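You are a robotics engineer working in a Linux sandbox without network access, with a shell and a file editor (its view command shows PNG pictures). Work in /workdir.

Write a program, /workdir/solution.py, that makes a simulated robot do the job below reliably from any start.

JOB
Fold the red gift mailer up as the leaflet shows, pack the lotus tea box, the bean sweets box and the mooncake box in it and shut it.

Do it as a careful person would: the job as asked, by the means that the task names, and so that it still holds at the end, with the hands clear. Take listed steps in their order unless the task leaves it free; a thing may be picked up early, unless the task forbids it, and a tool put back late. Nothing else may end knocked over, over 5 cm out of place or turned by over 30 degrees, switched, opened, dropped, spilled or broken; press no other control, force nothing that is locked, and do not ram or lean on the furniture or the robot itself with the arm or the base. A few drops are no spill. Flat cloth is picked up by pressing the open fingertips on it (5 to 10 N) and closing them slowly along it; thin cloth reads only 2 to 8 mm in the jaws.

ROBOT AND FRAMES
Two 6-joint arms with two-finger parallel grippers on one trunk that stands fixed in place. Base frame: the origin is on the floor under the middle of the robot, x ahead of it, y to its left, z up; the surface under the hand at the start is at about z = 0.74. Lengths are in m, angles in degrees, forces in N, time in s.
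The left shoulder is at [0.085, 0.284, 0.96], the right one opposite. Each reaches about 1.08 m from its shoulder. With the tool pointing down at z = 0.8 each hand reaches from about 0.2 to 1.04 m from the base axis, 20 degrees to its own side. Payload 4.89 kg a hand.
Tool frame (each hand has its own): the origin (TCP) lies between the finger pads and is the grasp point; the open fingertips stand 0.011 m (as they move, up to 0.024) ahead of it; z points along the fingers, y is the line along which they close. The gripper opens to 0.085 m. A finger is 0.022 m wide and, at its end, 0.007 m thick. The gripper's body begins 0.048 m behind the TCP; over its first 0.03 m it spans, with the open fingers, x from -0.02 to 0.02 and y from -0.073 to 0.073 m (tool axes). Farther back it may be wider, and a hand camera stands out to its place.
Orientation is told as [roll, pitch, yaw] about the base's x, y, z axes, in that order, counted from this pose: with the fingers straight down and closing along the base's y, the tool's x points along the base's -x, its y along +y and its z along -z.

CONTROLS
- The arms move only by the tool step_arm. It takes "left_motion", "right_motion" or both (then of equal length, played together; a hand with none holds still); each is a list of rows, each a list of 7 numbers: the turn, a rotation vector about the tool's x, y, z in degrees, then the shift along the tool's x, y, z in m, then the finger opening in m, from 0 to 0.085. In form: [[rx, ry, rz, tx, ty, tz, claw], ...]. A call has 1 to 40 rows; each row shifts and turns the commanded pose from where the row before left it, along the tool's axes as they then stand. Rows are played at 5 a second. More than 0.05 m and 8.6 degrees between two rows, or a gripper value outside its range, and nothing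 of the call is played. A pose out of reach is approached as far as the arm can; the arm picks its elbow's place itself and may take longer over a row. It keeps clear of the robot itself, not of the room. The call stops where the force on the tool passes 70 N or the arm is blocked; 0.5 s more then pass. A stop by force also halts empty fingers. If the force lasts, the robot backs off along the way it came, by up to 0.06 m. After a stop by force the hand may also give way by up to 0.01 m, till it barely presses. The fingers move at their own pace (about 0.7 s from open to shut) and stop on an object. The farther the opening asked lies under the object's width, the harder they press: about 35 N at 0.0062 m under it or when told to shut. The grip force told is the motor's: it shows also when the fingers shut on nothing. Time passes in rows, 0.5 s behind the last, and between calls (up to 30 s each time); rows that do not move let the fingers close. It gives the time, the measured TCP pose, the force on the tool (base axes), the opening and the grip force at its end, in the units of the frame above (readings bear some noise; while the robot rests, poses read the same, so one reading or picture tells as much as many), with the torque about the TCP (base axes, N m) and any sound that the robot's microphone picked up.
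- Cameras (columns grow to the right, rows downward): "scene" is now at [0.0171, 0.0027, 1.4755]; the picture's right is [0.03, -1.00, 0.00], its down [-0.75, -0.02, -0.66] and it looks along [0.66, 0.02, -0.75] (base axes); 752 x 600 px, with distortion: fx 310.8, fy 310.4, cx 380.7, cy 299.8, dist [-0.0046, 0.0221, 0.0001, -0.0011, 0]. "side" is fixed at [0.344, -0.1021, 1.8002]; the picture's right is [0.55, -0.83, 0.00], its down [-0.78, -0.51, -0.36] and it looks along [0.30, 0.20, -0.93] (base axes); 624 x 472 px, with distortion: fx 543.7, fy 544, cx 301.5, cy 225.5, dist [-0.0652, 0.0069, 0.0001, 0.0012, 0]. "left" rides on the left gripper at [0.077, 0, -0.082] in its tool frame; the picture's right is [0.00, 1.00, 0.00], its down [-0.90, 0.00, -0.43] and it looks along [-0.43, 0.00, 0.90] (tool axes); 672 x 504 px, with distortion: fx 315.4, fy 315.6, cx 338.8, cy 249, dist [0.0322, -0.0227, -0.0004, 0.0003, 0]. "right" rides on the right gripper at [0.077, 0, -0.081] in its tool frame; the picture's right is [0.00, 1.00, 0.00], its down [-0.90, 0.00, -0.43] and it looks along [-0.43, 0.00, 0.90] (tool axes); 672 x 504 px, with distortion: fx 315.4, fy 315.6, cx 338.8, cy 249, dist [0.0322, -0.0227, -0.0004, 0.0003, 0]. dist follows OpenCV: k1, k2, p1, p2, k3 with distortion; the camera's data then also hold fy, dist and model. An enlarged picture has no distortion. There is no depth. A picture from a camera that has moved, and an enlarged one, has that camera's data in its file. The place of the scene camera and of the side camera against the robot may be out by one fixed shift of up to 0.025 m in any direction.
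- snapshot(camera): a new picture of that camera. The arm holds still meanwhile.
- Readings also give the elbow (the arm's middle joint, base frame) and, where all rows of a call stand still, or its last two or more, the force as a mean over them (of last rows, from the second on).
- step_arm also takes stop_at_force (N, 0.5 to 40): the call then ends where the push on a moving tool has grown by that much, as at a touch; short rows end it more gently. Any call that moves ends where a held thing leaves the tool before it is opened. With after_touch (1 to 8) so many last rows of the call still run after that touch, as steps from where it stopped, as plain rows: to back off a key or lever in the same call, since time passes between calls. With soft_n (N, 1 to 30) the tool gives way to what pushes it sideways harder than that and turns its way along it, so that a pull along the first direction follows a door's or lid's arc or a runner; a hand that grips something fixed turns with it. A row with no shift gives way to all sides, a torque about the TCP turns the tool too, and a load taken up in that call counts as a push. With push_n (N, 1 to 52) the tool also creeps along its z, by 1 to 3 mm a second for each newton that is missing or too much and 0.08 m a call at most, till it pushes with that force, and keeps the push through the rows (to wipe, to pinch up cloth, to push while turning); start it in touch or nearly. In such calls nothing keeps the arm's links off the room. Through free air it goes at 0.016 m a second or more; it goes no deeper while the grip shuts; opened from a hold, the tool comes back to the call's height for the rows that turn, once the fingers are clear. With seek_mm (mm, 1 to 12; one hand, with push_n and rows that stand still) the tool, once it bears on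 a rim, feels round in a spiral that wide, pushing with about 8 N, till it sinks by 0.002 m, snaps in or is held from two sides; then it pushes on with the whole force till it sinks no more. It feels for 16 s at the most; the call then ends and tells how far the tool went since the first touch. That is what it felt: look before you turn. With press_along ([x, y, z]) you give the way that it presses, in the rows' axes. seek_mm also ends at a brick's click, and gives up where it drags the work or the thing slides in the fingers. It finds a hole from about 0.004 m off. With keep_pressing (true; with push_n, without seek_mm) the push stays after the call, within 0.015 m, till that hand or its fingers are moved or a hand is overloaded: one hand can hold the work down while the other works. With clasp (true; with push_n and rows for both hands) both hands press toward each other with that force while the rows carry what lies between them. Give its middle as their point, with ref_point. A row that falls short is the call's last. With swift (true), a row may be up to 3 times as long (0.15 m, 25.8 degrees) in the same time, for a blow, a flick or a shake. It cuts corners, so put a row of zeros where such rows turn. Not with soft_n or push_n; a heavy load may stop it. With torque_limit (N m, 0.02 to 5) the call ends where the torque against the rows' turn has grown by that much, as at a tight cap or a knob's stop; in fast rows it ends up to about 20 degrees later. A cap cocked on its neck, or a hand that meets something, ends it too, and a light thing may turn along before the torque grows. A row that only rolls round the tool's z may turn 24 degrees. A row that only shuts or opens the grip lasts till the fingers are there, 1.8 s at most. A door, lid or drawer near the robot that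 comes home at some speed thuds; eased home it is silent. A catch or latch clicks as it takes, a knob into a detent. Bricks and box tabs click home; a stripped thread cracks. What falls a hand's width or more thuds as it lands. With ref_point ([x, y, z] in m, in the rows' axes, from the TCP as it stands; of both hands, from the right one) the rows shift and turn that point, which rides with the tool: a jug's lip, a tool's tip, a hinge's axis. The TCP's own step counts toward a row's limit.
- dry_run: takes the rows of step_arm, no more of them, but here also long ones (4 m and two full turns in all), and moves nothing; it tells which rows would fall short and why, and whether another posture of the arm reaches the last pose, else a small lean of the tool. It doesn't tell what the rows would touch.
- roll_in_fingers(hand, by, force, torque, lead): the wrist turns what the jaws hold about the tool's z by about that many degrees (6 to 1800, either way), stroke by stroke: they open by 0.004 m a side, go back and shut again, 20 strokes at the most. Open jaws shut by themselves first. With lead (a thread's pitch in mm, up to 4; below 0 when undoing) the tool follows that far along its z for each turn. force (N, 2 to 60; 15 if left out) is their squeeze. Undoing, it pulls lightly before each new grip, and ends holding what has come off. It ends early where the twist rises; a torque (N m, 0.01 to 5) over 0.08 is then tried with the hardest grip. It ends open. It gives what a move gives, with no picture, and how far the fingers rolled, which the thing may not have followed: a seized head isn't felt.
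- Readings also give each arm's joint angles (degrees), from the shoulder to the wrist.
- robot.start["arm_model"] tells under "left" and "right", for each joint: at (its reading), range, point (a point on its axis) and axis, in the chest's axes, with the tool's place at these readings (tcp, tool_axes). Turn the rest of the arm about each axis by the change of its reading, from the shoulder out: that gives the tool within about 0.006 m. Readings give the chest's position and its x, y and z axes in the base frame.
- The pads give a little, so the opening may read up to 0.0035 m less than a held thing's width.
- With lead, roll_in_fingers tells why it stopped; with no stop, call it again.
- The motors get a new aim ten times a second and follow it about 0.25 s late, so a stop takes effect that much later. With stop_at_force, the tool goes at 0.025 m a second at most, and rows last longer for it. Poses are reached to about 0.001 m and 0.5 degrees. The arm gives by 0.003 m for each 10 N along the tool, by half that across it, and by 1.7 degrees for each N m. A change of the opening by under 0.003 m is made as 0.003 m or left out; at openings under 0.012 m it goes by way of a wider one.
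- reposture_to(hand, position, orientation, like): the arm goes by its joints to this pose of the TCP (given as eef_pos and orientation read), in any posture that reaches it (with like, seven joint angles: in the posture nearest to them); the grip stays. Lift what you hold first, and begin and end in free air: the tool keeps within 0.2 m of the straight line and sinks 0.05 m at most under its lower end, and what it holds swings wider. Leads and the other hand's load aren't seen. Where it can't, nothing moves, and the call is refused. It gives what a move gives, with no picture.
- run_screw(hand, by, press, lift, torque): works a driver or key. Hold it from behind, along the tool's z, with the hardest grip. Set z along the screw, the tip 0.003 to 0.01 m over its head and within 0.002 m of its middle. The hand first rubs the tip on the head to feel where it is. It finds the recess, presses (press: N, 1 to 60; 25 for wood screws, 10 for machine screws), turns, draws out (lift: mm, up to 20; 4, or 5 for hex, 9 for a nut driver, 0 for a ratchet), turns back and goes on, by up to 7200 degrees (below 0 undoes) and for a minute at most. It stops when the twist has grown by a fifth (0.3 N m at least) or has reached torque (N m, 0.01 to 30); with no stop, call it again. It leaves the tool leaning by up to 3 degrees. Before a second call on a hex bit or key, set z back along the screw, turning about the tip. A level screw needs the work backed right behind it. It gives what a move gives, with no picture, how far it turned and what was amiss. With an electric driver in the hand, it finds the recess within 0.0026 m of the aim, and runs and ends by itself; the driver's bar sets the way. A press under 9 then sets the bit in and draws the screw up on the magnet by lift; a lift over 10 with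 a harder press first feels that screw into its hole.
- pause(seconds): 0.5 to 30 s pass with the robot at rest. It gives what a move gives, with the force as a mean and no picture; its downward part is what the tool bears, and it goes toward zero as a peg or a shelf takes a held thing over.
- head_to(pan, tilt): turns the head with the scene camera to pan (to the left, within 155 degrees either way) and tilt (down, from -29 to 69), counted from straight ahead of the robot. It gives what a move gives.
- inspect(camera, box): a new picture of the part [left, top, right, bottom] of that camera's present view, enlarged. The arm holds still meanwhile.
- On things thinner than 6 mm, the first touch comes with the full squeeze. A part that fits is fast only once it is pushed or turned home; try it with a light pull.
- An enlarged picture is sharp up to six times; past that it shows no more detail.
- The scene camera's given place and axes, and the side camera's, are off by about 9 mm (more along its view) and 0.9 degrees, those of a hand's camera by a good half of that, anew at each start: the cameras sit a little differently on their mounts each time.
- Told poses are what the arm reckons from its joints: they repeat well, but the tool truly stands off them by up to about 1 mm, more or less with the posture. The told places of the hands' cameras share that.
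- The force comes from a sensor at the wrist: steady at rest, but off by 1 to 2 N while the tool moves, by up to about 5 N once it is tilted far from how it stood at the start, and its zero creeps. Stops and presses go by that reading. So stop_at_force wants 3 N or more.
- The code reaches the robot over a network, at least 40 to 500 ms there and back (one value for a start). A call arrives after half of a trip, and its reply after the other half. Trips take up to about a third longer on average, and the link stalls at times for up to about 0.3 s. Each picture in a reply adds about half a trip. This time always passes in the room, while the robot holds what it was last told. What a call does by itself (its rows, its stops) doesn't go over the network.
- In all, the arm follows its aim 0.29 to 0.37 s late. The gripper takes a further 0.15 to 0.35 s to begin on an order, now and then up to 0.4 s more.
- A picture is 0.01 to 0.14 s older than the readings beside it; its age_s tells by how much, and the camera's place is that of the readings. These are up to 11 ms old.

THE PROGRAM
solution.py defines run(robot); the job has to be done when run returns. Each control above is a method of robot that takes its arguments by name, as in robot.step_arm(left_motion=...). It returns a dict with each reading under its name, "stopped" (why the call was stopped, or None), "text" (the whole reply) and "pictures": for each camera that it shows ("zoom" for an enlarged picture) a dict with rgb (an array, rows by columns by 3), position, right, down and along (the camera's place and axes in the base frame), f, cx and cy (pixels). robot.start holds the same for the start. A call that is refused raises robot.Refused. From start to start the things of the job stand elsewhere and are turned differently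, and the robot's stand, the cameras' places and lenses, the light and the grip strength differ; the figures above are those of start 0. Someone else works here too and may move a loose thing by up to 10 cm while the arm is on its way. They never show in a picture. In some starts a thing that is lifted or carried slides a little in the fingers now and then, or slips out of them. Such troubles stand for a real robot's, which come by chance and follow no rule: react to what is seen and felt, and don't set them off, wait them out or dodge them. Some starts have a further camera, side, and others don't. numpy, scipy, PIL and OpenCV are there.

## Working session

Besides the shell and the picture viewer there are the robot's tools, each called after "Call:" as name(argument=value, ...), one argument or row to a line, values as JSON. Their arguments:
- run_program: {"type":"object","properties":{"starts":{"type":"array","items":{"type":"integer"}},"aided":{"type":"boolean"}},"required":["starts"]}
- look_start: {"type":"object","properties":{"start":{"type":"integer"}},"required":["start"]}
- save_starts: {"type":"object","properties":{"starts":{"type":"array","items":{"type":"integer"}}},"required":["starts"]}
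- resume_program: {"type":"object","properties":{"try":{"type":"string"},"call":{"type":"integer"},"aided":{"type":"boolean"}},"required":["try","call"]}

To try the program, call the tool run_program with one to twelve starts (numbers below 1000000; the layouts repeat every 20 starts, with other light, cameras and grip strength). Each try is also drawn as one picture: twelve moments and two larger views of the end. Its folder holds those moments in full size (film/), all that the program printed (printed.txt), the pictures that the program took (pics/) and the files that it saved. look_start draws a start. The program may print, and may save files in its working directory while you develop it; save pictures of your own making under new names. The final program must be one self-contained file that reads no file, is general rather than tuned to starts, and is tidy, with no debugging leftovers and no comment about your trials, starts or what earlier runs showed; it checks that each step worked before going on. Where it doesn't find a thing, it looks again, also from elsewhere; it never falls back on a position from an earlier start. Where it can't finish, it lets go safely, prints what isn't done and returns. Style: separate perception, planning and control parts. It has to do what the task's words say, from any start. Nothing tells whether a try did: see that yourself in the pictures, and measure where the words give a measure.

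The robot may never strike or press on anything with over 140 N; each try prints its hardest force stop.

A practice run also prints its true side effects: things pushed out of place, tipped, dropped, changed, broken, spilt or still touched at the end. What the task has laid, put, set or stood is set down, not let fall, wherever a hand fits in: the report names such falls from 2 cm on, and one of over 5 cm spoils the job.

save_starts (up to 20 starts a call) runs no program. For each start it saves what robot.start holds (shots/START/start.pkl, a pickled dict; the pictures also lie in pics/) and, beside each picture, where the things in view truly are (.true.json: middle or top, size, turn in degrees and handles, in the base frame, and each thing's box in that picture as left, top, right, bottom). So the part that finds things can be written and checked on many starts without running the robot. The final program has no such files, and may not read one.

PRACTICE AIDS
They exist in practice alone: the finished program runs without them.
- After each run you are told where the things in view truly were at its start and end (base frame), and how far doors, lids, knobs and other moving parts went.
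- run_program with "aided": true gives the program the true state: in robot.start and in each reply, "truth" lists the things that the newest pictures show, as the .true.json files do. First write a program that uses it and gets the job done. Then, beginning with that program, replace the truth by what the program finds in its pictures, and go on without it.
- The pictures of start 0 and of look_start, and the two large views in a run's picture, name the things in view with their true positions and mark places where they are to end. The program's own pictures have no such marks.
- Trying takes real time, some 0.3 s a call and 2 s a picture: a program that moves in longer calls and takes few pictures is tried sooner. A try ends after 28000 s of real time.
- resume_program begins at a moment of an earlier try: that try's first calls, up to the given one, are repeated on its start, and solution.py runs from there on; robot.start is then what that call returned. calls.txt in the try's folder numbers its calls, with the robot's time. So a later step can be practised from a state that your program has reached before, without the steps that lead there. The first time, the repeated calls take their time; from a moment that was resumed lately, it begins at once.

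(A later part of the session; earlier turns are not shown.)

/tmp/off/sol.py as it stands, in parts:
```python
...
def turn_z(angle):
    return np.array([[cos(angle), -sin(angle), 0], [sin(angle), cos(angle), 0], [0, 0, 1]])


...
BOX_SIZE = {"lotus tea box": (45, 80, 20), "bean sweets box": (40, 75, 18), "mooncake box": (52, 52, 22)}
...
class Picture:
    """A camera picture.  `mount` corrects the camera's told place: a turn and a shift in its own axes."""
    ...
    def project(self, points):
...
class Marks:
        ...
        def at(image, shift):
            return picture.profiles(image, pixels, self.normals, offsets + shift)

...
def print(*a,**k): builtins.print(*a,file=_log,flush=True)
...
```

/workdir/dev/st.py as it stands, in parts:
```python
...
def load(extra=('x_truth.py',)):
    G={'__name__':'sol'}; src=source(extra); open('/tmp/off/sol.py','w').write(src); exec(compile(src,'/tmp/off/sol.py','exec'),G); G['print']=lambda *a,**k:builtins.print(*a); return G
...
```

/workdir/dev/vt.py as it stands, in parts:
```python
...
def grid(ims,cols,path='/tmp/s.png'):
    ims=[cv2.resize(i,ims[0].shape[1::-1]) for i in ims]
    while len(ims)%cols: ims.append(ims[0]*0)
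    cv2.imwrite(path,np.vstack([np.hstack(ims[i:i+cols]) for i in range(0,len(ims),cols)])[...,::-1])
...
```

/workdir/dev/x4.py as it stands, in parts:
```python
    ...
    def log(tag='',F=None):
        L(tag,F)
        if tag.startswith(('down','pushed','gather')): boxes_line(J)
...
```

```bash
cd /workdir; cat src/f_job.py
```

```text
# ----------------------------------------------------------------------- job

DOWN = np.array([0.0, 0.0, -1.0])


class Job:
    def survey(self):
        sight = self.sight
        sight.glance()
        pictures = []
        x, y, _ = sight.table.local(sight.mailer().point((0, 40, 0)))
        f = Frame(sight.table.point((x, 0, 0)), sight.table.yaw)
        for pose in (pose_at((170, max(y - 30, 160), 200), -90, (25, 0), 85),
                     pose_at((150, np.clip(y, 110, 150), 170), 0, (8, 0), 85)):
            self.arms.go({hand: f.seen_from(hand)(pose) for hand in HAND_NAME})
            pictures += sight.hand_pictures()
        self.arms.trim()
        return sight.calibrate(pictures)

    def stand_by(self):
        f = self.sight.mailer()
        self.arms.go({hand: f.seen_from(hand)(pose_at((170, -60, 170), -90, (25, 0), 85)) for hand in HAND_NAME})
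        self.arms.trim()

    def press(self, hand, pose, force=18):
        self.arms.press({hand: pose}, force)

    def slide(self, hand, goal):
        """Drag the mailer by its floor till its middle lies at `goal`."""
        arms = self.arms
        f = self.sight.mailer().seen_from(-hand)
        finger = f(pose_pushing((0, 0, CARD), DOWN, 180, (-15, -6)))
        arms.go({hand: [shifted(finger, z=110), shifted(finger, z=30), shifted(finger, z=3)]})
        self.press(hand, finger, 11)
        for _ in range(4):
            way = (goal - self.sight.mailer().origin)[:2]
            if np.hypot(*way) < 3:
                break
            arms.go({hand: shifted(arms.aim[hand], *way * 1.1)}, step=12)
            self.log('slid')
        arms.go({hand: shifted(arms.aim[hand], z=110)})
        self.stand_by()

    def overhang(self, hand, local, by, x):
        """Slide the mailer till its point `local` stands out `by` over the table's edge."""
        f, table = self.sight.mailer(), self.sight.table
        y = table.local(f.origin)[1] - table.local(f.point(local))[1] - by
        self.slide(hand, table.point((x, y, 0)))

    def raise_back_wall(self):
        arms, f = self.arms, self.sight.mailer()

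        def lever(z):
            return pose_pushing((-30, -106, z), DOWN, 180, (-15, 0))

        def peg(angle, x=54, r=203):
            way = np.array([0, -sin(angle), cos(angle)])
            point = np.array([x, HALF_DEPTH + r * cos(angle), CARD / 2 + r * sin(angle)])
            return pose_pushing(point, way, 190, blend(angle, (30, (68, 14)), (100, (50, 0))))

        arms.go({LEFT: f([lever(120), lever(12)]), RIGHT: f([shifted(peg(10, 110), z=120), peg(10, 110)])})
        arms.go({LEFT: f(lever(-6))}, step=6)
        self.log('levered', f)
        arms.go({RIGHT: f(peg(10))}, step=20)
        hold = pose_pushing((-30, 12, CARD), DOWN, 180, (-15, -15))
        arms.go({LEFT: f([lever(-2), lever(2), lever(25), shifted(hold, z=30), shifted(hold, z=12), shifted(hold, z=3)])})
        self.press(LEFT, f(hold))
        self.log('hold', f)
        arms.go({RIGHT: f([peg(x) for x in steps(10, 80, 9)] + [peg(x) for x in steps(80, 36, 11)])})
        self.log('fold', f)
        aside = pose_pushing((-150, -26, CARD), DOWN, 180, (-28, 0), 34)
        arms.go({LEFT: f([shifted(hold, z=20), shifted(aside, z=20), shifted(aside, z=3)])})
        self.press(LEFT, f(aside))
        for a, b in ((36, 100), (100, 146)):
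            arms.go({RIGHT: f([peg(x) for x in steps(a, b, 9)])})
            self.log('fold', f)
        arms.wait(4)
        arms.go({RIGHT: f([peg(x) for x in steps(146, 70, 10)] + [peg(70, 190)])})
        arms.go({LEFT: f(shifted(aside, z=40))})
        self.stand_by()
        self.log('done!', f)

    def raise_front_wall(self):
        arms, f = self.arms, self.sight.mailer()

        def under(angle, r=50):
            way = np.array([0, sin(angle), cos(angle)])
            point = np.array([-24, -HALF_DEPTH - r * cos(angle), CARD / 2 + r * sin(angle)]) - way * CARD / 2
            lean = blend(angle, (20, (-12, -35)), (90, (-25, -12)))
            return pose_with_finger(point, (0, -1, 0), 180, lean, blend(angle, (20, 60), (70, 34)))

        hold = pose_pushing((28, 12, CARD), DOWN, -90, (35, 0))
        start = under(-22, 56)
        arms.go({LEFT: f([shifted(start, y=-42, z=120), shifted(start, y=-42, z=40), shifted(start, y=-14), start]),
                 RIGHT: f([shifted(hold, x=60, y=-20, z=150), shifted(hold, z=30), shifted(hold, z=3)])})
        self.press(RIGHT, f(hold))
        self.log('hold', f)
        for a, b in ((-22, 20), (20, 60), (60, 100), (100, 140)):
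            arms.go({LEFT: f([under(x, blend(x, (-22, 56), (20, 53), (60, 50))) for x in steps(a, b, 8)])})
            self.log('fold', f)
        arms.wait(4)
        arms.go({LEFT: f([under(x) for x in steps(140, 70, 10)] + [shifted(under(70), z=60)])})
        arms.go({LEFT: f(shifted(under(70), x=-60, z=90)), RIGHT: f([shifted(hold, z=30), shifted(hold, x=40, z=100)])})
        self.stand_by()
        self.log('done!', f)

    def fold_ears(self, side):
        arms, f = self.arms, self.sight.mailer().seen_from(side)
        hold = pose_pushing((-25, 0, CARD), DOWN, 180, (-28, -3))
        arms.go({-side: f([shifted(hold, x=-40, y=-20, z=110), shifted(hold, z=30), shifted(hold, z=3)]),
                 side: f(pose_at((190, -100, 130), -90, (45, 0)))})
        self.press(-side, f(hold))
        for end, wall in ((-1, "front"), (1, "back")):
            lean_out = 90 - self.sight.angle(wall + " wall")

            def push(angle, r=38):
                ear = np.array([r * cos(angle), -end * r * sin(angle), 0])
                way = np.array([-sin(angle), -end * cos(angle), 0])
                point = np.array([90, end * (HALF_DEPTH + 22 * sin(lean_out)), 16]) + ear - way * CARD / 2
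                return pose_pushing(point, way, -90, blend(angle, (-5, (48, 0)), (45, (40, -22 * (end > 0)))))

            start = push(-28)
            arms.go({side: f([shifted(start, x=60, z=70), start])})
            self.log('near', f)
            for a, b in ((-28, 100), (100, 146)):
                arms.go({side: f([push(x) for x in steps(a, b, 12)])})
                self.log('fold', f)
            arms.wait(3)
            arms.go({side: f([push(x) for x in steps(146, 62, 17)] + [shifted(push(62), x=25, y=end * 8, z=25), shifted(push(62), x=80, z=80)])})
            self.log('ear!', f)
        arms.go({-side: f([shifted(hold, z=30), shifted(hold, x=-40, y=-20, z=110)])})
        self.stand_by()

    def stand_walls_upright(self, side):
        """Press both ears of one side down with the two fingertips, which rights both walls."""
        arms, f = self.arms, self.sight.mailer().seen_from(side)
        leans = np.array([90 - self.sight.angle(wall) for wall in ("front wall", "back wall")])

        def on_ears(share):
            y, z = (HALF_DEPTH + 56.6 * sin(leans * share) - 32 * cos(leans * share),
                    CARD / 2 + 56.6 * cos(leans * share) + 32 * sin(leans * share))
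            return pose_at((92, (y[1] - y[0]) / 2, z.mean()), 0, (0, 0), y.sum() - 2 * FINGER_THICKNESS)

        arms.go({side: f([shifted(on_ears(1), x=20, z=70), shifted(on_ears(1), z=8)])})
        self.press(side, f(on_ears(1)), 10)
        self.log('ears', f)
        depth = f(on_ears(1))[2] - arms.aim[side][2]
        for share in (.8, .6, .4, .25, .1):
            arms.go({side: f(shifted(on_ears(share), z=-depth))}, step=5)
            self.log('ears', f)

    def roll_side(self, side, first):
        arms, f = self.arms, self.sight.mailer().seen_from(side)
        hinge = np.array([HALF_WIDTH, 0, CARD / 2])
        grip = pose_at((-90, 7, 16), -90, (0, -22))

        def tilted(angle):
            return swung(grip, np.array([-HALF_WIDTH, 0, 0]), (0, -1, 0), angle)

        def lift(angle):
            r = blend(angle, (0, 119), (20, 112), (90, 106))
            way = np.array([-sin(angle), 0, cos(angle)])
            point = hinge + [r * cos(angle), 0, r * sin(angle)] - way * CARD / 2
            return pose_pushing(point, way, -90, (blend(angle, (20, 56), (90, 35)), 0), blend(angle, (40, 0), (90, 60)))

        def over(angle, r=41):
            way = np.array([-sin(angle), 0, cos(angle)])
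            point = np.array([HALF_WIDTH - 5, 0, HEIGHT + 3]) + [r * cos(angle), 0, r * sin(angle)] - way * CARD / 2
            pose = pose_with_finger(point, (-1, 0, 0), -90, (blend(angle, (90, 35), (180, 8), (215, 0)), 0), 60)
            return shifted(pose, *-tool_axes(pose)[:, 1] * np.sign(-tool_axes(pose)[0, 1]) * blend(angle, (150, 7), (190, 0)))

        ready = with_gap(grip, 30)
        if first:
            self.stand_walls_upright(side)
        arms.go({-side: f([shifted(ready, y=-40, z=110), shifted(ready, y=-24, z=60), ready])})
        arms.go({-side: f(grip)})
        self.log('pinch', f)
        start = lift(8)
        arms.go({side: [shifted(arms.aim[side], z=25), *f([shifted(start, x=34, z=90), shifted(start, x=34, z=20), shifted(start, x=32)])]})
        self.log('aside', f)
        arms.go({-side: f([tilted(3), tilted(6)])}, step=8)
        self.log('tilt', f)
        arms.go({side: f(start)}, step=15)
        arms.go({side: f([lift(a) for a in (14, 20, 26, 32)]), -side: f([tilted(4), tilted(2), grip, grip])})
        self.log('under', f)
        for a, b in ((32, 60), (60, 90)):
            arms.go({side: f([lift(x) for x in steps(a, b, 6)])})
            self.log('lift', f)
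        for a, b in ((105, 120), (120, 150), (150, 180), (180, 200), (200, 220)):
            arms.go({side: f([over(x) for x in steps(a, b, 10)])})
            self.log('over', f)
            if abs(arms.force(side)[2]) > 25: raise Trouble('force')
        for gap, z in ((45, 28), (32, 25), (20, 25), (12, 24), (8, 22), (8, 19), (4, 17)):
            arms.go({side: f(pose_at((min(HALF_WIDTH + 1.5 - gap / 2, 89.85), 0, z), -90, gap=gap))}, step=10)
            self.log('squeeze', f)
        free = pose_at((86, 0, 22), -90, gap=30)
        arms.go({side: f([free, free, shifted(free, z=60), shifted(free, x=30, y=-30, z=110)]),
                 -side: f([ready, ready, shifted(ready, y=-24, z=60), shifted(ready, x=-30, y=-40, z=110)])})
        self.stand_by()

    def pack(self, hand, name, x, push_to=None):
        arms, f, box = self.arms, self.sight.mailer(), self.sight.box(name)
        width, length, height = BOX_SIZE[name]
        camera = box.yaw + 90 + (90 if width == length else 180) * round(
            (f.yaw - 90 + 35 * hand - box.yaw - 90) / (90 if width == length else 180))
        grasp = pose_at(box.origin + turn_z(camera) @ (6, 0, 7), camera, gap=width - 2.5)
        arms.go({hand: [with_gap(shifted(grasp, z=110), 80), with_gap(shifted(grasp, z=30), 80), with_gap(grasp, 80)]})
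        arms.go({hand: [with_gap(grasp, width + 8), grasp, grasp, grasp]})
        self.log(f'grasp {arms.pose(hand)[6]:.1f} {arms.read(hand, "grip_force")}')
        place = pose_at((x, -2, 7 + CARD), -90, gap=width - 2.5)
        beside = pose_at((240 * hand, -20, 100), -90, gap=width - 2.5)
        arms.go({hand: [shifted(grasp, z=25), shifted(grasp, z=90), *f([beside, shifted(place, z=90), shifted(place, z=12)])]})
        why = arms.move({hand: f(shifted(place, z=-1))}, step=4, stop_at_force=4)
        self.log(f'down {why}', f)
        loose = with_gap(arms.aim[hand], width + 7)
        arms.go({hand: [loose, loose, loose]})
        arms.go({hand: [shifted(loose, z=20), shifted(loose, z=60)]})
        if push_to:
            way = np.sign(push_to)
            start = pose_at((x - way * (width / 2 + 14), 4, CARD + 5), -90)
            end = pose_at((push_to - way * (width / 2 + FINGER_THICKNESS), 4, CARD + 5), -90)
            arms.go({hand: f([shifted(start, z=50), start])})
            arms.go({hand: f(end)}, step=8)
            self.log('pushed', f)
            arms.go({hand: f([shifted(end, x=-4 * way), shifted(end, x=-4 * way, z=60)])})
        arms.go({hand: f(pose_at((60 * hand, -30, 140), -90, gap=arms.aim[hand][6]))})
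        self.stand_by()

    def gather_boxes(self):
        arms, f = self.arms, self.sight.mailer()

        def on_tops(gap):
            return pose_at((-2.5, 4, CARD + 19), -90, (-1.3, 0), gap)

        arms.go({RIGHT: f([shifted(on_tops(85), x=40, y=-30, z=120), shifted(on_tops(85), z=60), shifted(on_tops(85), z=4)])})
        self.press(RIGHT, f(on_tops(85)), 7)
        depth = f(on_tops(85))[2] - arms.aim[RIGHT][2]
        for a, b in ((85, 70), (70, 55)):
            arms.go({RIGHT: f([shifted(on_tops(gap), z=-depth) for gap in np.repeat(steps(a, b, 3.1), 2)])})
            self.log('gather', f)
        arms.go({RIGHT: f([shifted(on_tops(55), z=60), shifted(on_tops(55), x=40, y=-30, z=120)])})
        self.stand_by()

    def take_front_wall(self, hand):
        arms, f = self.arms, self.sight.mailer().seen_from(-hand)
        grip = pose_at((28, -HALF_DEPTH, 40), 180, (-30, 0))
        ready = with_gap(grip, 22)
        arms.go({hand: f([shifted(ready, x=-110, y=-15, z=105), shifted(ready, x=-26, z=45), ready])})
        arms.go({hand: f([grip, grip, grip, grip, shifted(grip, z=-3)])})
        return f([ready, ready, shifted(ready, x=-26, z=45), shifted(ready, x=-110, y=-15, z=105)])

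    def fold_wing(self, side, peak=161):
        """Sweep the wing round with one fingertip, the other going behind the lid to back it."""
        arms, f = self.arms, self.sight.mailer().seen_from(side)
        crease = np.array([82, HALF_DEPTH + 3, 102])

        def push(angle, r=31):
            way = np.array([-sin(angle), -cos(angle), 0])
            give = blend(angle, (-10, 0), (20, 16), (55, 16), (95, 6), (125, 0))     # of the lid, pulled forward
            point = crease + [r * cos(angle), -r * sin(angle) - give, 0] - way * CARD / 2
            pose = pose_touching(point, way, (0, -1, 0), 0, (55, 0))
            gap = blend(angle, (30, 0), (70, 1)) * (crease[1] + CARD / 2 + blend(angle, (110, 8), (140, 0)) - pose[1])
            return pose_touching(point, way, (0, -1, 0), 0, (55, 0), max(gap, 0))

        start = push(-25)
        arms.go({side: f([pose_at((200, -20, 150), 0, (45, 0)), shifted(start, x=70, z=30), shifted(start, x=35, z=15), start])})
        for a, b in ((-25, 30), (30, 90), (90, 125), (125, peak)):
            arms.go({side: f([push(x) for x in steps(a, b, 8)])})
            self.log('wing', f)
        arms.wait(4)
        arms.go({side: f([push(x) for x in steps(peak, 75, 10)] + [shifted(push(75), x=50, z=30), pose_at((180, -40, 170), 0, (40, 0), 44)])})
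        self.log('wing!', f)

    def crease_tuck(self, side):
        arms, f = self.arms, self.sight.mailer().seen_from(side)
        crease = np.array([0, HALF_DEPTH + 4, CARD / 2 + 172.8])
        grip = pose_at(crease + (22, 0, 30), 0, (25, 0))

        def bent(angle, gap=0, back=0):
            return with_gap(swung(shifted(grip, x=back * sin(25), z=back * cos(25)), crease, (1, 0, 0), angle), gap)

        arms.go({side: f([pose_at((150, -20, 270), 0, (25, 0), 40), bent(0, 40, 60), bent(0, 40)])})
        arms.go({side: f(bent(0))})
        for a, b in ((0, 45), (45, 84)):
            arms.go({side: f([bent(x) for x in steps(a, b, 6)])})
            self.log('tuck', f)
        arms.wait(2)
        arms.go({side: f([bent(x) for x in steps(84, 46, 7)] + [bent(46, 30)] * 3 + [bent(46, 30, 50)])})
        self.log('tuck!', f)

    def shut_lid(self, side):
        arms, f = self.arms, self.sight.mailer().seen_from(side)
        hinge = np.array([0, HALF_DEPTH + 63.1 * cos(self.sight.angle("back wall")), CARD / 2 + 63.1])
        start = self.sight.angle("back wall") + self.sight.angle("lid") - 90
        rest = self.sight.angle("tuck flap")
        stop = pose_pushing((0, hinge[1] + CARD / 2, 45), (0, -1, 0), 135, (-40, 28))

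        def on_tuck(lid, tuck, r=30):
            way = -turn((1, 0, 0), lid + tuck)[:, 1]
            point = hinge + turn((1, 0, 0), lid) @ (0, 0, 109.7) + turn((1, 0, 0), lid + tuck) @ (0, CARD / 2, r)
            return pose_touching(point, way, (0, -1, 0), 0, (0, -blend(lid, (15, 0), (69, 22))), 46)

        arms.go({side: f([shifted(on_tuck(start, rest), y=10, z=60), shifted(on_tuck(start, rest), z=6)]),
                 -side: f([pose_at((-200, -20, 140), 150, (-42, 0)), shifted(stop, x=-190, y=25, z=70), shifted(stop, y=16)])})
        self.log('near', f)
        for a, b in ((0, 15), (15, 30), (30, 45), (45, 58), (58, 69)):
            a = max(a, start)
            arms.go({side: f([on_tuck(x, blend(x, (start, rest), (14, 70), (24, 100), (45, 112))) for x in steps(a, b, 1.5)]),
                     -side: f([shifted(stop, y=blend(x, (10, 16), (20, 0))) for x in steps(a, b, 1.5)])}, step=8)
            self.log('lid', f)

        def on_lid(lid, gap):
            point = hinge + turn((1, 0, 0), lid) @ (0, CARD / 2, 66)
            return pose_touching(point, -turn((1, 0, 0), lid)[:, 1], (0, 1, 0), 0, (0, -blend(lid, (72, 18), (78, 5))), gap)

        for lid, gap in ((72, 52), (75, 58), (78, 64)):
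            arms.go({side: f(on_lid(lid, gap))})
            self.log('lid', f)
        for a, b in ((78, 84), (84, 90), (90, 95)):
            arms.go({side: f([on_lid(x, 64) for x in steps(a, b, 2)])}, step=8)
            self.log('lid', f)
        arms.wait(3)
        arms.go({side: f([on_lid(x, 64) for x in steps(95, 78, 4)] + [shifted(on_lid(78, 64), x=20, z=60)]),
                 -side: f([shifted(stop, y=10, z=5)])}, step=10)
        self.log('shut!', f)
        arms.go({-side: f([shifted(stop, x=-60, y=20, z=70), shifted(stop, x=-170, z=110)])})
        self.stand_by()
```

```bash
cd /workdir; cat dev/x_truth.py dev/x4.py dev/build.py dev/st.py dev/vt.py dev/logs.sh
```

```text
# ---- development only
import os, builtins, time
try: SID=int(os.getcwd().split('start')[-1].split('_')[0])
except Exception: SID=0
_log=open('log.txt','w')
def print(*a,**k): builtins.print(*a,file=_log,flush=True)
EDGES=[.475,.343,.415,.525,.435,.365,.465,.445,.335,.455,.385,.405,.52,.405,.325,.375,.405,.555,.415,.475]
class Spy:
    def __init__(s,robot):
        s.r=robot; s.old={}; s.start=robot.start; s.Refused=robot.Refused; s.T={}; s.n=0; s.t0=time.time(); s.notes=[]; s.last=robot.start; s.note(robot.start)
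        s.edge=robot.edge if type(robot).__name__=='Sim' else {18:.380}.get(SID%20,EDGES[SID%20])
    def note(s,r):
        for t in r.get('truth') or []: s.T[t['name'].replace('red gift mailer ','')]=t
        s.seen=[t['name'].replace('red gift mailer ','') for t in r.get('truth') or []]
        if 'left_eef_pos' in r:
            s.last=r
            if s.n: s.notes+=[l[:200] for l in r['text'].split('\n') if not l.startswith(('t:','left_','right_','chest','head pan')) and 'joints allow' not in l]
        return r
    def __getattr__(s,k):
        f=getattr(s.r,k)
        def g(**a):
            s.n+=1; return s.note(f(**a))
        return g
    def frame(s):
        m=s.T['red gift mailer']; return Frame((m['centre'][0]*1000,m['centre'][1]*1000,740),m['yaw'])
    def angles(s): return {k:t['now'] for k,t in s.T.items() if 'now' in t}
def show(job,tag='',F=None):
    s=job.arms.robot; F=F or s.frame(); o=[]
    for h in (LEFT,RIGHT):
        t=F.local(job.arms.pose(h)[:3])
        if np.abs(t[:2]).max()<270 and t[2]<240: o.append(f"{'LR'[h>0]} {t[0]:.0f},{t[1]:.0f},{t[2]:.1f} F"+','.join(f'{x:.0f}' for x in job.arms.force(h)@F.axes)+(f" w{job.arms.pose(h)[6]:.0f}" if job.arms.pose(h)[6]>1.5 else ''))
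    ab=lambda k:''.join(w[0] for w in k.split()) if k!='lid' else k
    m=s.T['red gift mailer']; A=s.angles(); old=getattr(s,'old',None) or (A if s.n and type(s.r).__name__=='Sim' else {})
    ch={ab(k):round(v) for k,v in A.items() if abs(v-old.get(k,0))>1.5 or tag.endswith('!') and abs(v)>1.5 and (abs(v-90)>1.5 or k in('lid','tuck flap'))}; s.old={k:(v if ab(k) in ch else old.get(k,0)) for k,v in A.items()}
    print(f"#{s.n} {tag} t{s.last['t']:.0f}",' | '.join(o),f"@{m['centre'][0]*1000-s.edge*1000:.0f},{m['centre'][1]*1000:.0f},{m['yaw']:.0f}"+(f" tilt{m['tilt']:.0f}" if m.get('tilt') else ''),' '.join(f'{k}{v}' for k,v in ch.items()),*dict.fromkeys(' '.join(s.notes).split(' ') if type(s.r).__name__=='Sim' else s.notes)); s.notes=[]
class TruthSight:
    def __init__(s,spy): s.spy=spy; s.table=Frame((spy.edge*1000,0,740),-90)
    def mailer(s): return s.spy.frame()
    def angle(s,name): return s.spy.angles().get(name,0)
    def box(s,name):
        t=s.spy.T[name]; return Frame((t['centre'][0]*1000,t['centre'][1]*1000,740),t['yaw'])

import pickle
def shoot(J,tag,cams=('left','right','zoom')):
    s=J.arms.robot
    if type(s.r).__name__=='Sim': return
    P={}
    for c in cams:
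        if c=='zoom':
            k=s.start['pictures']['scene'] if 'scene' in s.start.get('pictures',{}) else s.snapshot(camera='scene')['pictures']['scene']
            q=(s.frame().point((0,20,50))/1000-k['position'])@np.array([k['right'],k['down'],k['along']]).T; u,v=k['cx']+k['f']*q[0]/q[2],k['cy']+k['f']*q[1]/q[2]
            P[c]=s.inspect(camera='scene',box=[int(u-100),int(v-80),int(u+100),int(v+80)])['pictures']['zoom']
        else: P[c]=s.snapshot(camera=c)['pictures'][c]
    pickle.dump(dict(pics=P,truth=dict(s.T),reading={k:v for k,v in s.last.items() if k not in('pictures','truth')}),open(f'look_{s.n:03d}_{tag}.pkl','wb'))
def devjob(robot):
    spy=Spy(robot); J=Job.__new__(Job); J.arms=Arms(spy); J.sight=TruthSight(spy); J.log=lambda tag='',F=None:show(J,tag,F); return J

def dev_survey(J):
    spy=J.arms.robot
    if type(spy.r).__name__=='Sim': return
    T=J.sight; J.sight=V=Sight(spy); keep=[]; hp=V.hand_pictures
    sup=J.survey(); F=spy.frame()
    print('survey',sup,'err',(V.mailer().origin-F.origin).round(1),round(wrap(V.state['yaw']-F.yaw),1),'edge',V.table.origin[0].round(1),round(V.table.yaw,2),[m.round(1).tolist() for m in V.mounts.values()])
    pickle.dump(V.mounts,open('mounts.pkl','wb')); J.sight=T; T.table=V.table; spy.edge=V.table.origin[0]/1000

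def visjob(robot,**state):
    """vision-driven job, from a known rough state"""
    J=devjob(robot); spy=J.arms.robot; J.arms.trim()
    if type(spy.r).__name__=='Sim': J.sight.look=lambda e=None:0; return J
    J.sight=V=Sight(spy); V.table=Frame((380.5,0,740),-90); V.state['z']=740.8
    V.mounts['left'][:]=[-0.3,0.2,0.3,-2.7,1.0,-0.9]; V.mounts['right'][:]=[0.4,-0.5,0.8,3.5,0.2,0.4]
    F=spy.frame(); V.state.update(x=F.origin[0],y=F.origin[1],yaw=F.yaw)
    ab=lambda k:''.join(w[0] for w in k.split()) if k!='lid' else k
    V.state.update({k:state[ab(k)] for k in PANELS if k!='floor' and ab(k) in state})
    look=V.look; hp=V.hand_pictures
    def pics():
        R={c:spy.snapshot(camera=c)['pictures'][c] for c in('left','right')}
        pickle.dump(dict(pics=R,truth=dict(spy.T),state=dict(V.state),mounts=V.mounts),open(f'look_{spy.n:03d}.pkl','wb'))
        return [Picture(c,R[c],V.mounts[c]) for c in R]
    def lk(*a):
        r=look(*a); F=spy.frame(); A=spy.angles()
        print('  look',r,(V.mailer().origin-F.origin).round(1)[:2],round(V.state['yaw']-F.yaw,1),' '.join(f"{ab(k)}{v:.0f}"+(f"({A[k]:.0f})" if k in spy.seen else '') for k,v in V.state.items() if k in PANELS and v)); return r
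    V.look=lk; V.hand_pictures=pics; V.look(); return J
def keep(J,tag,hand):
    s=J.arms.robot; c=HAND_NAME[hand]; r=s.snapshot(camera=c)
    pickle.dump(dict(pics={c:r['pictures'][c]},truth=dict(s.T),seen=s.seen,pose=J.arms.pose(hand),state=dict(getattr(J.sight,'state',{}))),open(f'box_{s.n:03d}_{tag}.pkl','wb'))
def boxes_line(J):
    s=J.arms.robot; F=s.frame(); T=TruthSight(s)
    print('  boxes',[(n[0],F.local(T.box(n).origin)[:2].round().tolist(),round(s.T[n]['centre'][2]*1000-740),round(wrap(T.box(n).yaw-F.yaw,90))) for n in BOX_SIZE if n in s.seen])
def late(robot):
    J=visjob(robot,fw=76,bw=72,lid=1,tf=1,lfe=83,rfe=83,lbe=83,rbe=83); s=J.arms.robot; V=J.sight; a=J.arms
    for n,c,y in(('lotus tea box',(.548,-.388,.75),-63),('bean sweets box',(.614,.307,.749),-77),('mooncake box',(.768,.234,.751),-139)): s.T.setdefault(n,dict(centre=c,yaw=y))
    V.box=TruthSight(s).box; L=J.log
    def latched(side):
        n=SIDE_NAME[side]; return {n+' outer wall':90,n+' wall top':85,n+' inner wall':95,n+' front ear':90,n+' back ear':90,'front wall':87,'back wall':86}
    def log(tag='',F=None):
        L(tag,F)
        if tag.startswith(('down','pushed','gather')): boxes_line(J)
    try:
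        J.log=lambda tag='',F=None: L(tag,F) if tag=='squeeze' else 0
        J.roll_side(RIGHT,True); L('!'); V.look(latched(RIGHT))
        J.log=log
        J.roll_side(LEFT,False); L('!'); V.look(latched(LEFT))
        for hand,name,x,to in((RIGHT,'lotus tea box',15,61),(LEFT,'bean sweets box',-15,-63.5),(LEFT,'mooncake box',-2.5,None)):
            J.pack(hand,name,x,to); V.look(); boxes_line(J)
            a.go({hand:V.mailer()(pose_at((0,-10,100),-90,gap=60))}); keep(J,'in',hand); J.stand_by()
        J.gather_boxes(); V.look(); boxes_line(J)
        away=J.take_front_wall(RIGHT); J.fold_wing(LEFT); a.go({RIGHT:away}); J.stand_by(); L('!'); V.look({'left lid wing':88})
        away=J.take_front_wall(LEFT); J.fold_wing(RIGHT); J.crease_tuck(RIGHT); a.go({LEFT:away}); J.stand_by(); L('!'); V.look({'right lid wing':88,'tuck flap':43})
        J.shut_lid(RIGHT); L('!'); V.look({'lid':90,'tuck flap':90}); shoot(J,'end',('zoom',)); a.wait(10); L('!')
    except Trouble as e: L('TROUBLE '+str(e))
def early(robot):
    J=devjob(robot); s=J.arms.robot; a=J.arms
    try:
        pickle.dump(dict(pics={'scene':s.snapshot(camera='scene')['pictures']['scene']},truth=dict(s.T)),open('box_000_scene.pkl','wb'))
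        dev_survey(J)
        for name in BOX_SIZE:
            if name not in s.T: print('unseen',name); continue
            box=J.sight.box(name); hand=RIGHT if box.origin[1]<0 else LEFT; w,l,h=BOX_SIZE[name]; p=90 if w==l else 180
            a.go({hand:pose_at(box.origin+(0,0,130),180,gap=85)}); keep(J,'high',hand)
            box=J.sight.box(name); cam=box.yaw+90+p*round((180+20*hand-box.yaw-90)/p)
            g=pose_at(box.origin+(0,0,7),cam,gap=w-2.5)
            a.go({hand:with_gap(shifted(g,z=45),85)}); keep(J,'near',hand); box=J.sight.box(name); g[:2]=box.origin[:2]
            a.go({hand:[with_gap(shifted(g,z=25),85),with_gap(g,80),with_gap(g,w+8),g,g,g]}); print(name,'grip',a.pose(hand)[6].round(1),a.read(hand,'grip_force'))
            a.go({hand:shifted(g,z=90)}); keep(J,'held',hand); print('  up',a.pose(hand)[6].round(1),a.read(hand,'grip_force'),a.force(hand),s.T[name]['centre'],g[:3].round(),s.notes); s.notes=[]
            a.go({hand:[shifted(g,z=10),g,g,with_gap(g,w+8),with_gap(g,w+12),with_gap(g,w+12),with_gap(shifted(g,z=130),w+12)]})
        f=J.sight.table; a.go({LEFT:f(pose_at((-260,60,200),-90,(-25,0),85)),RIGHT:f(pose_at((150,120,200),-90,(0,0),85))}); keep(J,'pre',RIGHT)
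        force=(10,16,24)[SID%3]; m=J.sight.mailer(); way=-np.sign(wrap(m.yaw+90))
        tips=pose_at(m.point((0,0,CARD)),-150-way*100,gap=85)
        a.go({RIGHT:[shifted(tips,z=60),shifted(tips,z=3)]}); a.press({RIGHT:tips},force); J.log(f'pressed {force}')
        goal=f.point((0,135,0)); d=(goal-m.origin)[:2]; a.go({RIGHT:shifted(a.aim[RIGHT],*d)},step=15); J.log(f'slid {d.round()}')
        for k in(60,60,60):
            a.go({RIGHT:a.aim[RIGHT]+[0,0,0,way*k,0,0,0]}); J.log(f'turned {way*k}')
        a.go({RIGHT:shifted(a.aim[RIGHT],z=100)}); keep(J,'post',RIGHT); J.log('!')
    except Trouble as e: J.log('TROUBLE '+str(e))
def run(robot):
    (late if robot.start['t']>100 else early)(robot)
import sys,glob
def source(extra=()):
    return ''.join(open(f).read() for f in sorted(glob.glob('/workdir/src/*.py')))+''.join(open('/workdir/dev/'+f).read() for f in extra)
if __name__=='__main__': open('/workdir/solution.py','w').write(source(sys.argv[1:]))
"""run stages on the stand-in; states are cached by name"""
import sys,os,time,builtins,copy,traceback; sys.path.insert(0,'/workdir/dev')
from sim import *
from build import source
os.makedirs('/tmp/off',exist_ok=True); os.chdir('/tmp/off')
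def load(extra=('x_truth.py',)):
    G={'__name__':'sol'}; src=source(extra); open('/tmp/off/sol.py','w').write(src); exec(compile(src,'/tmp/off/sol.py','exec'),G); G['print']=lambda *a,**k:builtins.print(*a); return G
FAR={'lotus tea box':(.62,-.45,0),'bean sweets box':(.62,.42,0),'mooncake box':(.72,.42,0)}
def new(edge=.415,y=0,yaw=-90,back=.027,**kw):
    kw.setdefault('boxes',FAR); S=Sim(18,pose=(edge+back,y,yaw),edge=edge,**kw); S.film=0.2; return S
def save(S,n): pickle.dump((S.edge,S.d.qpos.copy(),S.d.ctrl.copy(),S.d.mocap_pos.copy(),S.d.mocap_quat.copy(),S.cr.rest,S.cr.peak,S.cmd,S.aim,S.q,S.locked),open(f'/tmp/off/{n}.pkl','wb'))
def restore(n,**kw):
    e,q,c,mp,mq,r,p,cmd,aim,Q,lk=pickle.load(open(f'/tmp/off/{n}.pkl','rb')); S=new(e,**kw)
    S.d.qpos[:]=q; S.d.qvel[:]=0; S.d.ctrl[:]=c; S.d.mocap_pos[:]=mp; S.d.mocap_quat[:]=mq; S.cr.rest=r; S.cr.peak=p; S.cmd=cmd; S.aim=aim; S.q=Q; S.locked=lk
    S.tick(0.05); S.start={**S.start,**S.read()}; S.frames=[]; return S
def job(G,S):
    spy=G['Spy'](S); J=G['Job'].__new__(G['Job']); J.arms=G['Arms'](spy); J.sight=G['TruthSight'](spy); J.log=lambda tag='',F=None:G['show'](J,tag,F); return J
def attempt(f,*a):
    try: f(*a); return True
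    except Exception as e: print('FAILED',repr(e),f.__self__.arms.robot.notes); (type(e).__name__!='Trouble') and traceback.print_exc(); return False
def sheet(S,times=None,n=6,cols=3,**kw):
    kw.setdefault('size',(420,340)); kw.setdefault('scale',800); kw.setdefault('az',200); kw.setdefault('el',25); kw.setdefault('centre',(S.edge+.04,0,.82)); S.sheet('/tmp/s.png',times=times,n=n,cols=cols,**kw)

def kin(G,edge,back,y,yaw,stage,*a,angles=None):
    S=Kin(18,pose=(edge+back,y,yaw),edge=edge,boxes=FAR,angles=angles); S.worst={}; J=job(G,S); J.log=lambda *a:0; J.arms.press=lambda c,f:J.arms.go(c); J.stand_by(); S.worst={}
    getattr(J,stage)(*a); return S.worst
import sys; sys.path.insert(0,'/workdir/dev')
from st import *
G=load(); globals().update({k:v for k,v in G.items() if not k.startswith('__') and k not in('print','Sim')})
def truth_state(T):
    m=T['red gift mailer']; s={n:T.get(n,{}).get('now',0) for n in PANELS if n!='floor'}; s.update(x=m['centre'][0]*1000,y=m['centre'][1]*1000,z=740,yaw=m['yaw']); return s
def overlay(p,state,k=1,reach=3):
    m=Marks(p,state); pl=placed_panels(state); m.seek(pl,reach); im=cv2.resize(p.rgb.clip(0,255).astype(np.uint8),None,fx=k,fy=k,interpolation=cv2.INTER_CUBIC)
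    e=np.abs(((m.pixels(pl)-m.targets)*m.normals).sum(1))
    for u,f,l,x in zip(m.pixels(pl),m.found,m.line,e):
        cv2.circle(im,tuple(np.round((u+.5)*k-.5).astype(int).tolist()),1,(0,0,0) if not f else (255,255,0) if x>1.5 else (0,255,255) if l else (0,0,255),-1)
    return im
def grid(ims,cols,path='/tmp/s.png'):
    ims=[cv2.resize(i,ims[0].shape[1::-1]) for i in ims]
    while len(ims)%cols: ims.append(ims[0]*0)
    cv2.imwrite(path,np.vstack([np.hstack(ims[i:i+cols]) for i in range(0,len(ims),cols)])[...,::-1])
ab=lambda k:''.join(w[0] for w in k.split()) if ' ' in k else k
#!/bin/bash
n=$(ls runs | tail -1 | cut -d_ -f1)
for d in $(ls -d runs/${1:-$n}_* | sort -V); do echo "== $d"; cat $d/log.txt; tail -5 $d/printed.txt; done
```

```bash
cd /workdir; ls runs/022_start22 runs/022_start24 runs/021_start18 | tr '\n' ' '; cat > /tmp/b0.py <<'E'
import sys; sys.path.insert(0,'/workdir/dev')
from vt import *
ims=[]
for d,tags in (('022_start22',['high','near','held']),('022_start24',['high','near','held']),('022_start31',['high','near','held'])):
    for k,t in enumerate(tags):
        fs=sorted(glob.glob(f'/workdir/runs/{d}/box_*_{t}.pkl')); f=fs[min(len(ims)//3,len(fs)-1)]
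        D=pickle.load(open(f,'rb')); c=list(D['pics'])[0]; ims.append(cv2.resize(D['pics'][c]['rgb'],(448,336),interpolation=cv2.INTER_AREA))
grid(ims,3)
E
python3 /tmp/b0.py
```

```text
runs/021_start18: box_074_in.pkl box_091_in.pkl box_104_in.pkl calls.txt film film.png log.txt look_002.pkl look_035.pkl look_059.pkl look_072.pkl look_089.pkl look_102.pkl look_115.pkl look_128.pkl look_147.pkl look_166.pkl look_168_end.pkl pics printed.txt solution.py  runs/022_start22: box_000_scene.pkl box_010_high.pkl box_012_near.pkl box_015_held.pkl box_018_high.pkl box_020_near.pkl box_023_held.pkl box_026_high.pkl box_028_near.pkl box_031_held.pkl box_034_pre.pkl box_044_post.pkl calls.txt film film.png log.txt mounts.pkl pics printed.txt solution.py  runs/022_start24: box_000_scene.pkl box_010_high.pkl box_012_near.pkl box_015_held.pkl box_018_high.pkl box_020_near.pkl box_023_held.pkl box_026_high.pkl box_028_near.pkl box_031_held.pkl box_034_pre.pkl box_046_post.pkl calls.txt film film.png log.txt mounts.pkl pics printed.txt solution.py 
```

View /tmp/s.png

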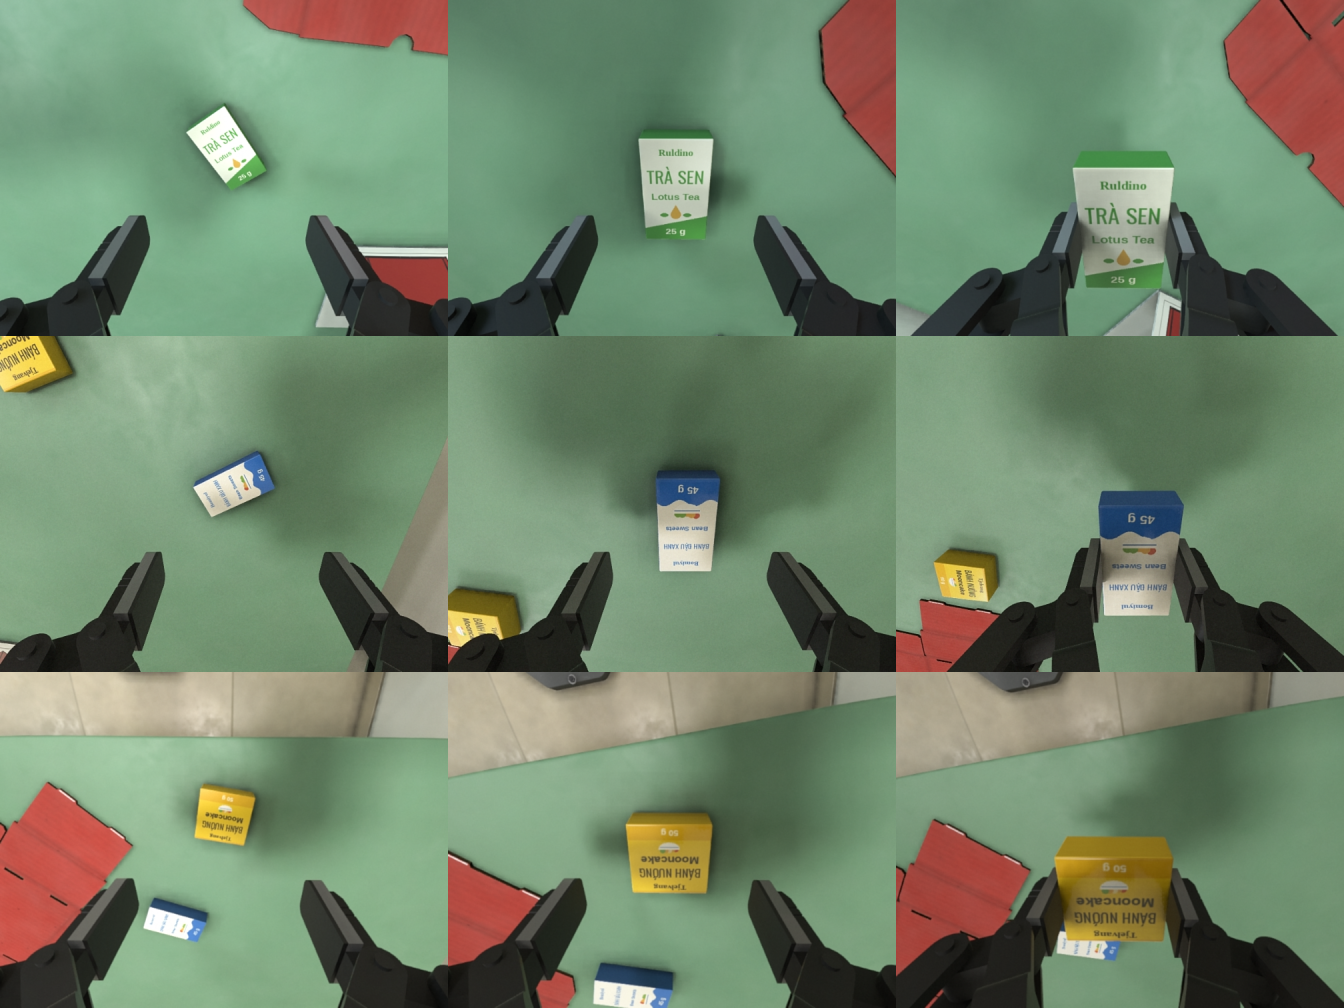

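```bash
cd /workdir; ls shots | tr '\n' ' '; cat > /tmp/c2.py <<'E'
import sys; sys.path.insert(0,'/workdir/dev')
from vt import *
def data():
    for f in sorted(glob.glob('/workdir/runs/022_*/box_*.pkl'))+sorted(glob.glob('/workdir/runs/021_*/box_*.pkl')):
        D=pickle.load(open(f,'rb')); mf=os.path.dirname(f)+'/mounts.pkl'
        M=pickle.load(open(mf,'rb')) if os.path.exists(mf) else {'left':np.array([-0.3,0.2,0.3,-2.7,1.0,-0.9]),'right':np.array([0.4,-0.5,0.8,3.5,0.2,0.4])}
        for c,p in D['pics'].items(): yield f[14:],Picture(c,p,M.get(c,np.zeros(6))),{n:t for n,t in D['truth'].items() if n in BOX_SIZE and n in D.get('seen',BOX_SIZE)},D
    for s in sorted(os.listdir('/workdir/shots'),key=int):
        d=pickle.load(open(f'/workdir/shots/{s}/start.pkl','rb'))
        for c in('scene','left','right'):
            T={t['name']:t for t in json.load(open(glob.glob(f'/workdir/shots/{s}/pics/*{c}.true.json')[0]))['things'] if t['name'] in BOX_SIZE}
            yield f'{s}/{c}',Picture(c,d['pictures'][c],np.zeros(6)),T,None
if __name__=='__main__':
  H=[np.zeros((400,400)) for _ in range(4)]; tabs=[]
  for f,p,T,D in data():
    L=np.log(p.rgb+8); uv=np.stack([L[...,0]-L[...,1],L[...,2]-L[...,1]],-1)
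    g=(uv[...,0]<-0.1)&(uv[...,0]>-.6)&(p.rgb[...,1]>60); tab=np.median(uv[g],0); tabs.append([*tab,np.median(p.rgb[g][:,1])]); uv=uv-tab
    def add(k,x):
        i=np.clip((x*[100,100]+[150,250]).astype(int),0,399); np.add.at(H[k],(i[:,1],i[:,0]),1/len(x))
    add(3,uv[p.rgb.max(2)>50].reshape(-1,2)[::7])
    for k,n in enumerate(BOX_SIZE):
        if n not in T or not D: continue
        t=T[n]; C=np.array([[a,b,c] for a in(-.4,.4) for b in(-.4,.4) for c in(-.4,.4)])*BOX_SIZE[n]@turn_z(t['yaw']).T+np.array(t['centre'])*1000
        m=np.zeros(uv.shape[:2],np.uint8); cv2.fillConvexPoly(m,cv2.convexHull(p.project(C).astype(np.int32)),1); m=(m>0)&(p.rgb.max(2)>50)
        if m.sum()>600: add(k,uv[m])
  tabs=np.array(tabs); print(np.percentile(tabs,[0,5,50,95,100],axis=0).round(2))
  ims=[]
  for h in H:
    im=cv2.applyColorMap((np.clip(np.log10(cv2.GaussianBlur(h,(0,0),1)/h.sum()+1e-9)+6,0,4)*63).astype(np.uint8),cv2.COLORMAP_INFERNO)[...,::-1].copy()
    for x in range(0,400,50): im[x,::4]=120; im[::4,x]=120
    im[250,::2]=255; im[::2,150]=255; ims.append(im)
  grid(ims,4)
E
python3 /tmp/c2.py
```

```text
0 1 10 11 12 13 14 15 16 17 18 19 2 3 38 4 5 58 6 7 78 8 9 98 [[-3.2000e-01 -3.7000e-01  9.0420e+01]
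 [-3.0000e-01 -3.3000e-01  1.0803e+02]
 [-2.3000e-01 -2.7000e-01  1.4047e+02]
 [-1.8000e-01 -2.0000e-01  1.6721e+02]
 [-1.6000e-01  6.0000e-02  1.8666e+02]]
```

View /tmp/s.png

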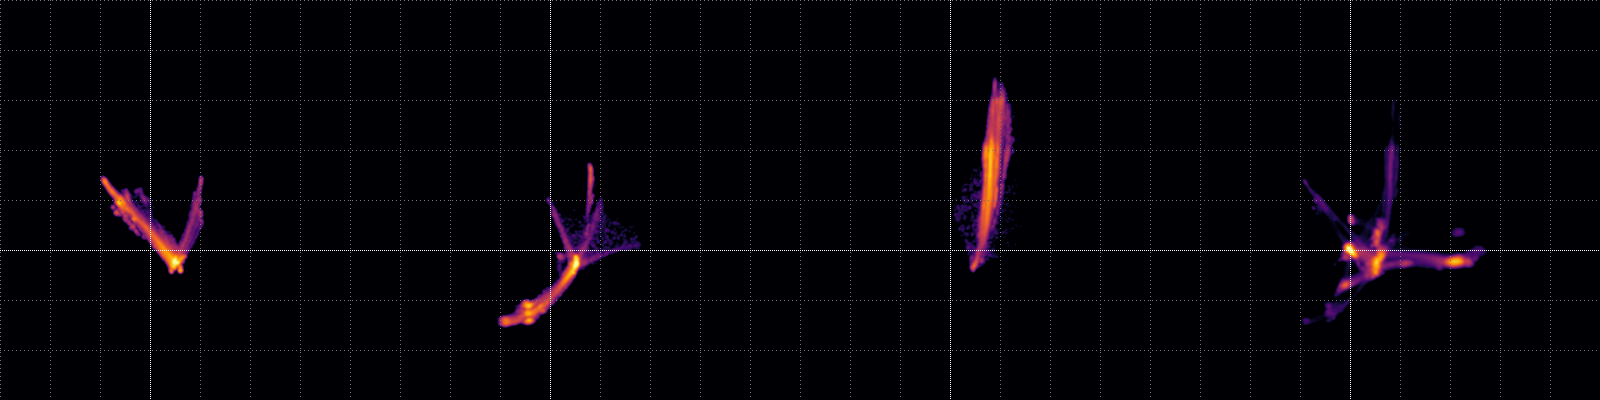

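```bash
cd /workdir; bash dev/logs.sh 022 | grep -E "==|grip|up " | cut -c1-170; cat > /tmp/l1.py <<'E'
import sys; sys.path.insert(0,'/workdir/dev')
from vt import *
ED=dict(zip([1,5,8,14,10,13,15,16,18,2,4,6,7,9,11,0,12,19,3,17],[330]*4+[380]*5+[430]*6+[480]*3+[530]*2))
for s in range(20):
    T={}
    for f in glob.glob(f'/workdir/shots/{s}/pics/*.true.json'):
        for t in json.load(open(f))['things']: T[t['name']]=t
    o=lambda n:(f"{T[n]['centre'][0]*1000-ED[s]:.0f},{T[n]['centre'][1]*1000:.0f},{T[n].get('yaw',0):.0f}" if n in T else '-')
    oth=[n for n in T if n not in BOX_SIZE and not n.startswith('red gift')]
    print(s,ED[s],'M',o('red gift mailer'),'|',*[n[0]+' '+o(n) for n in BOX_SIZE],'|',*[n[:7]+' '+o(n) for n in oth])
print([ (n,T[n].get('size')) for n in oth])
E
python3 /tmp/l1.py
```

```text
== runs/022_start22
lotus tea box grip 44.4 8.5
  up 44.4 8.2 [-0.3 -0.5  0. ] [0.826, -0.178, 0.844] [ 826. -178.  747.] []
bean sweets box grip 39.6 6.7
  up 39.6 7.3 [ 0.3  0.1 -0.7] [0.734, 0.243, 0.843] [734. 243. 747.] []
mooncake box grip 51.7 8.5
  up 51.7 8.6 [ 0.3  0.1 -0.8] [0.526, 0.276, 0.845] [527. 276. 747.] []
== runs/022_start24
lotus tea box grip 44.5 5.7
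  up 44.5 6.3 [-0.2  0.3 -0.3] [0.631, -0.24, 0.843] [ 631. -240.  747.] []
bean sweets box grip 39.4 6.8
  up 39.4 7.1 [ 0.1  0.4 -1.8] [0.7, 0.564, 0.842] [700. 564. 747.] []
mooncake box grip 51.7 8.9
  up 51.7 8.6 [ 0.3  0.1 -0.7] [0.581, 0.388, 0.838] [581. 388. 747.] []
== runs/022_start25
lotus tea box grip 44.3 6.9
  up 44.3 6.6 [ 0.7 -0.5 -1.2] [0.531, -0.168, 0.843] [ 531. -168.  747.] []
bean sweets box grip 39.6 9.8
  up 39.6 9.4 [ 0.4 -0.3 -0.3] [0.629, 0.362, 0.841] [616. 367. 747.] []
mooncake box grip 51.5 9.0
  up 51.5 9.5 [-0.2 -0.1 -0.8] [0.422, 0.356, 0.846] [422. 356. 747.] []
== runs/022_start31
lotus tea box grip 44.8 3.8
  up 44.8 3.1 [-0.5  0.6 -1.3] [0.58, -0.418, 0.843] [ 580. -418.  747.] []
bean sweets box grip 39.5 4.1
  up 39.5 4.2 [-0.1  0.4 -1.9] [0.653, 0.219, 0.843] [654. 218. 747.] []
mooncake box grip 51.4 3.7
  up 51.4 3.7 [ 0.1 -0.4 -1.2] [0.501, 0.283, 0.845] [502. 283. 747.] []
0 480 M 178,-42,-13 | l 137,-332,144 b 218,324,160 m 221,418,-164 |
1 330 M 141,-34,-67 | l 388,-232,-153 b 167,312,143 m 321,267,137 |
2 430 M 186,-14,84 | l 396,-178,124 b 304,243,-141 m 97,276,87 |
3 530 M 237,-94,11 | l 79,-331,-130 b 323,269,175 m 460,284,171 |
4 430 M 190,93,101 | l 201,-240,-68 b 270,564,-153 m 151,388,-73 |
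5 330 M 149,139,149 | l 201,-168,88 b 228,343,70 m 92,356,38 | mailer  597,161,-95
6 430 M 221,149,-30 | l 206,-160,8 b 319,554,-145 m 173,485,74 |
7 430 M 146,24,-36 | l 108,-237,-128 b 372,432,106 m 152,359,10 |
8 330 M 218,38,-95 | l 67,-178,135 b 319,403,139 m 338,251,-30 |
9 430 M 148,-109,-71 | l 193,-437,-76 b 350,143,-135 m 156,177,30 |
10 380 M 270,-84,23 | l 71,-419,146 b 176,320,0 m 391,250,-81 |
11 430 M 237,-17,135 | l 150,-418,-64 b 223,219,159 m 72,283,-100 |
12 480 M 178,-91,-73 | l 206,-438,-148 b 340,186,-111 m 146,294,-142 |
13 380 M 189,-84,-55 | l 183,-375,67 b 255,251,-69 m 110,248,4 |
14 330 M 244,-89,-63 | l 247,-427,-126 b 254,165,-10 m 252,360,-95 |
15 380 M 322,-42,100 | l 84,-282,-117 b 344,348,-156 m 65,340,159 |
16 380 M 210,0,-51 | l 208,-321,54 b 218,266,-168 m 90,311,-141 |
17 530 M 135,188,-124 | l 296,-344,-17 b 353,422,4 m 376,323,142 |
18 380 M 239,-25,-83 | l 168,-388,-63 b 234,307,-77 m 388,234,-139 |
19 480 M 328,47,73 | l 176,-356,-36 b 212,514,-92 m 277,387,-66 |
[]
```

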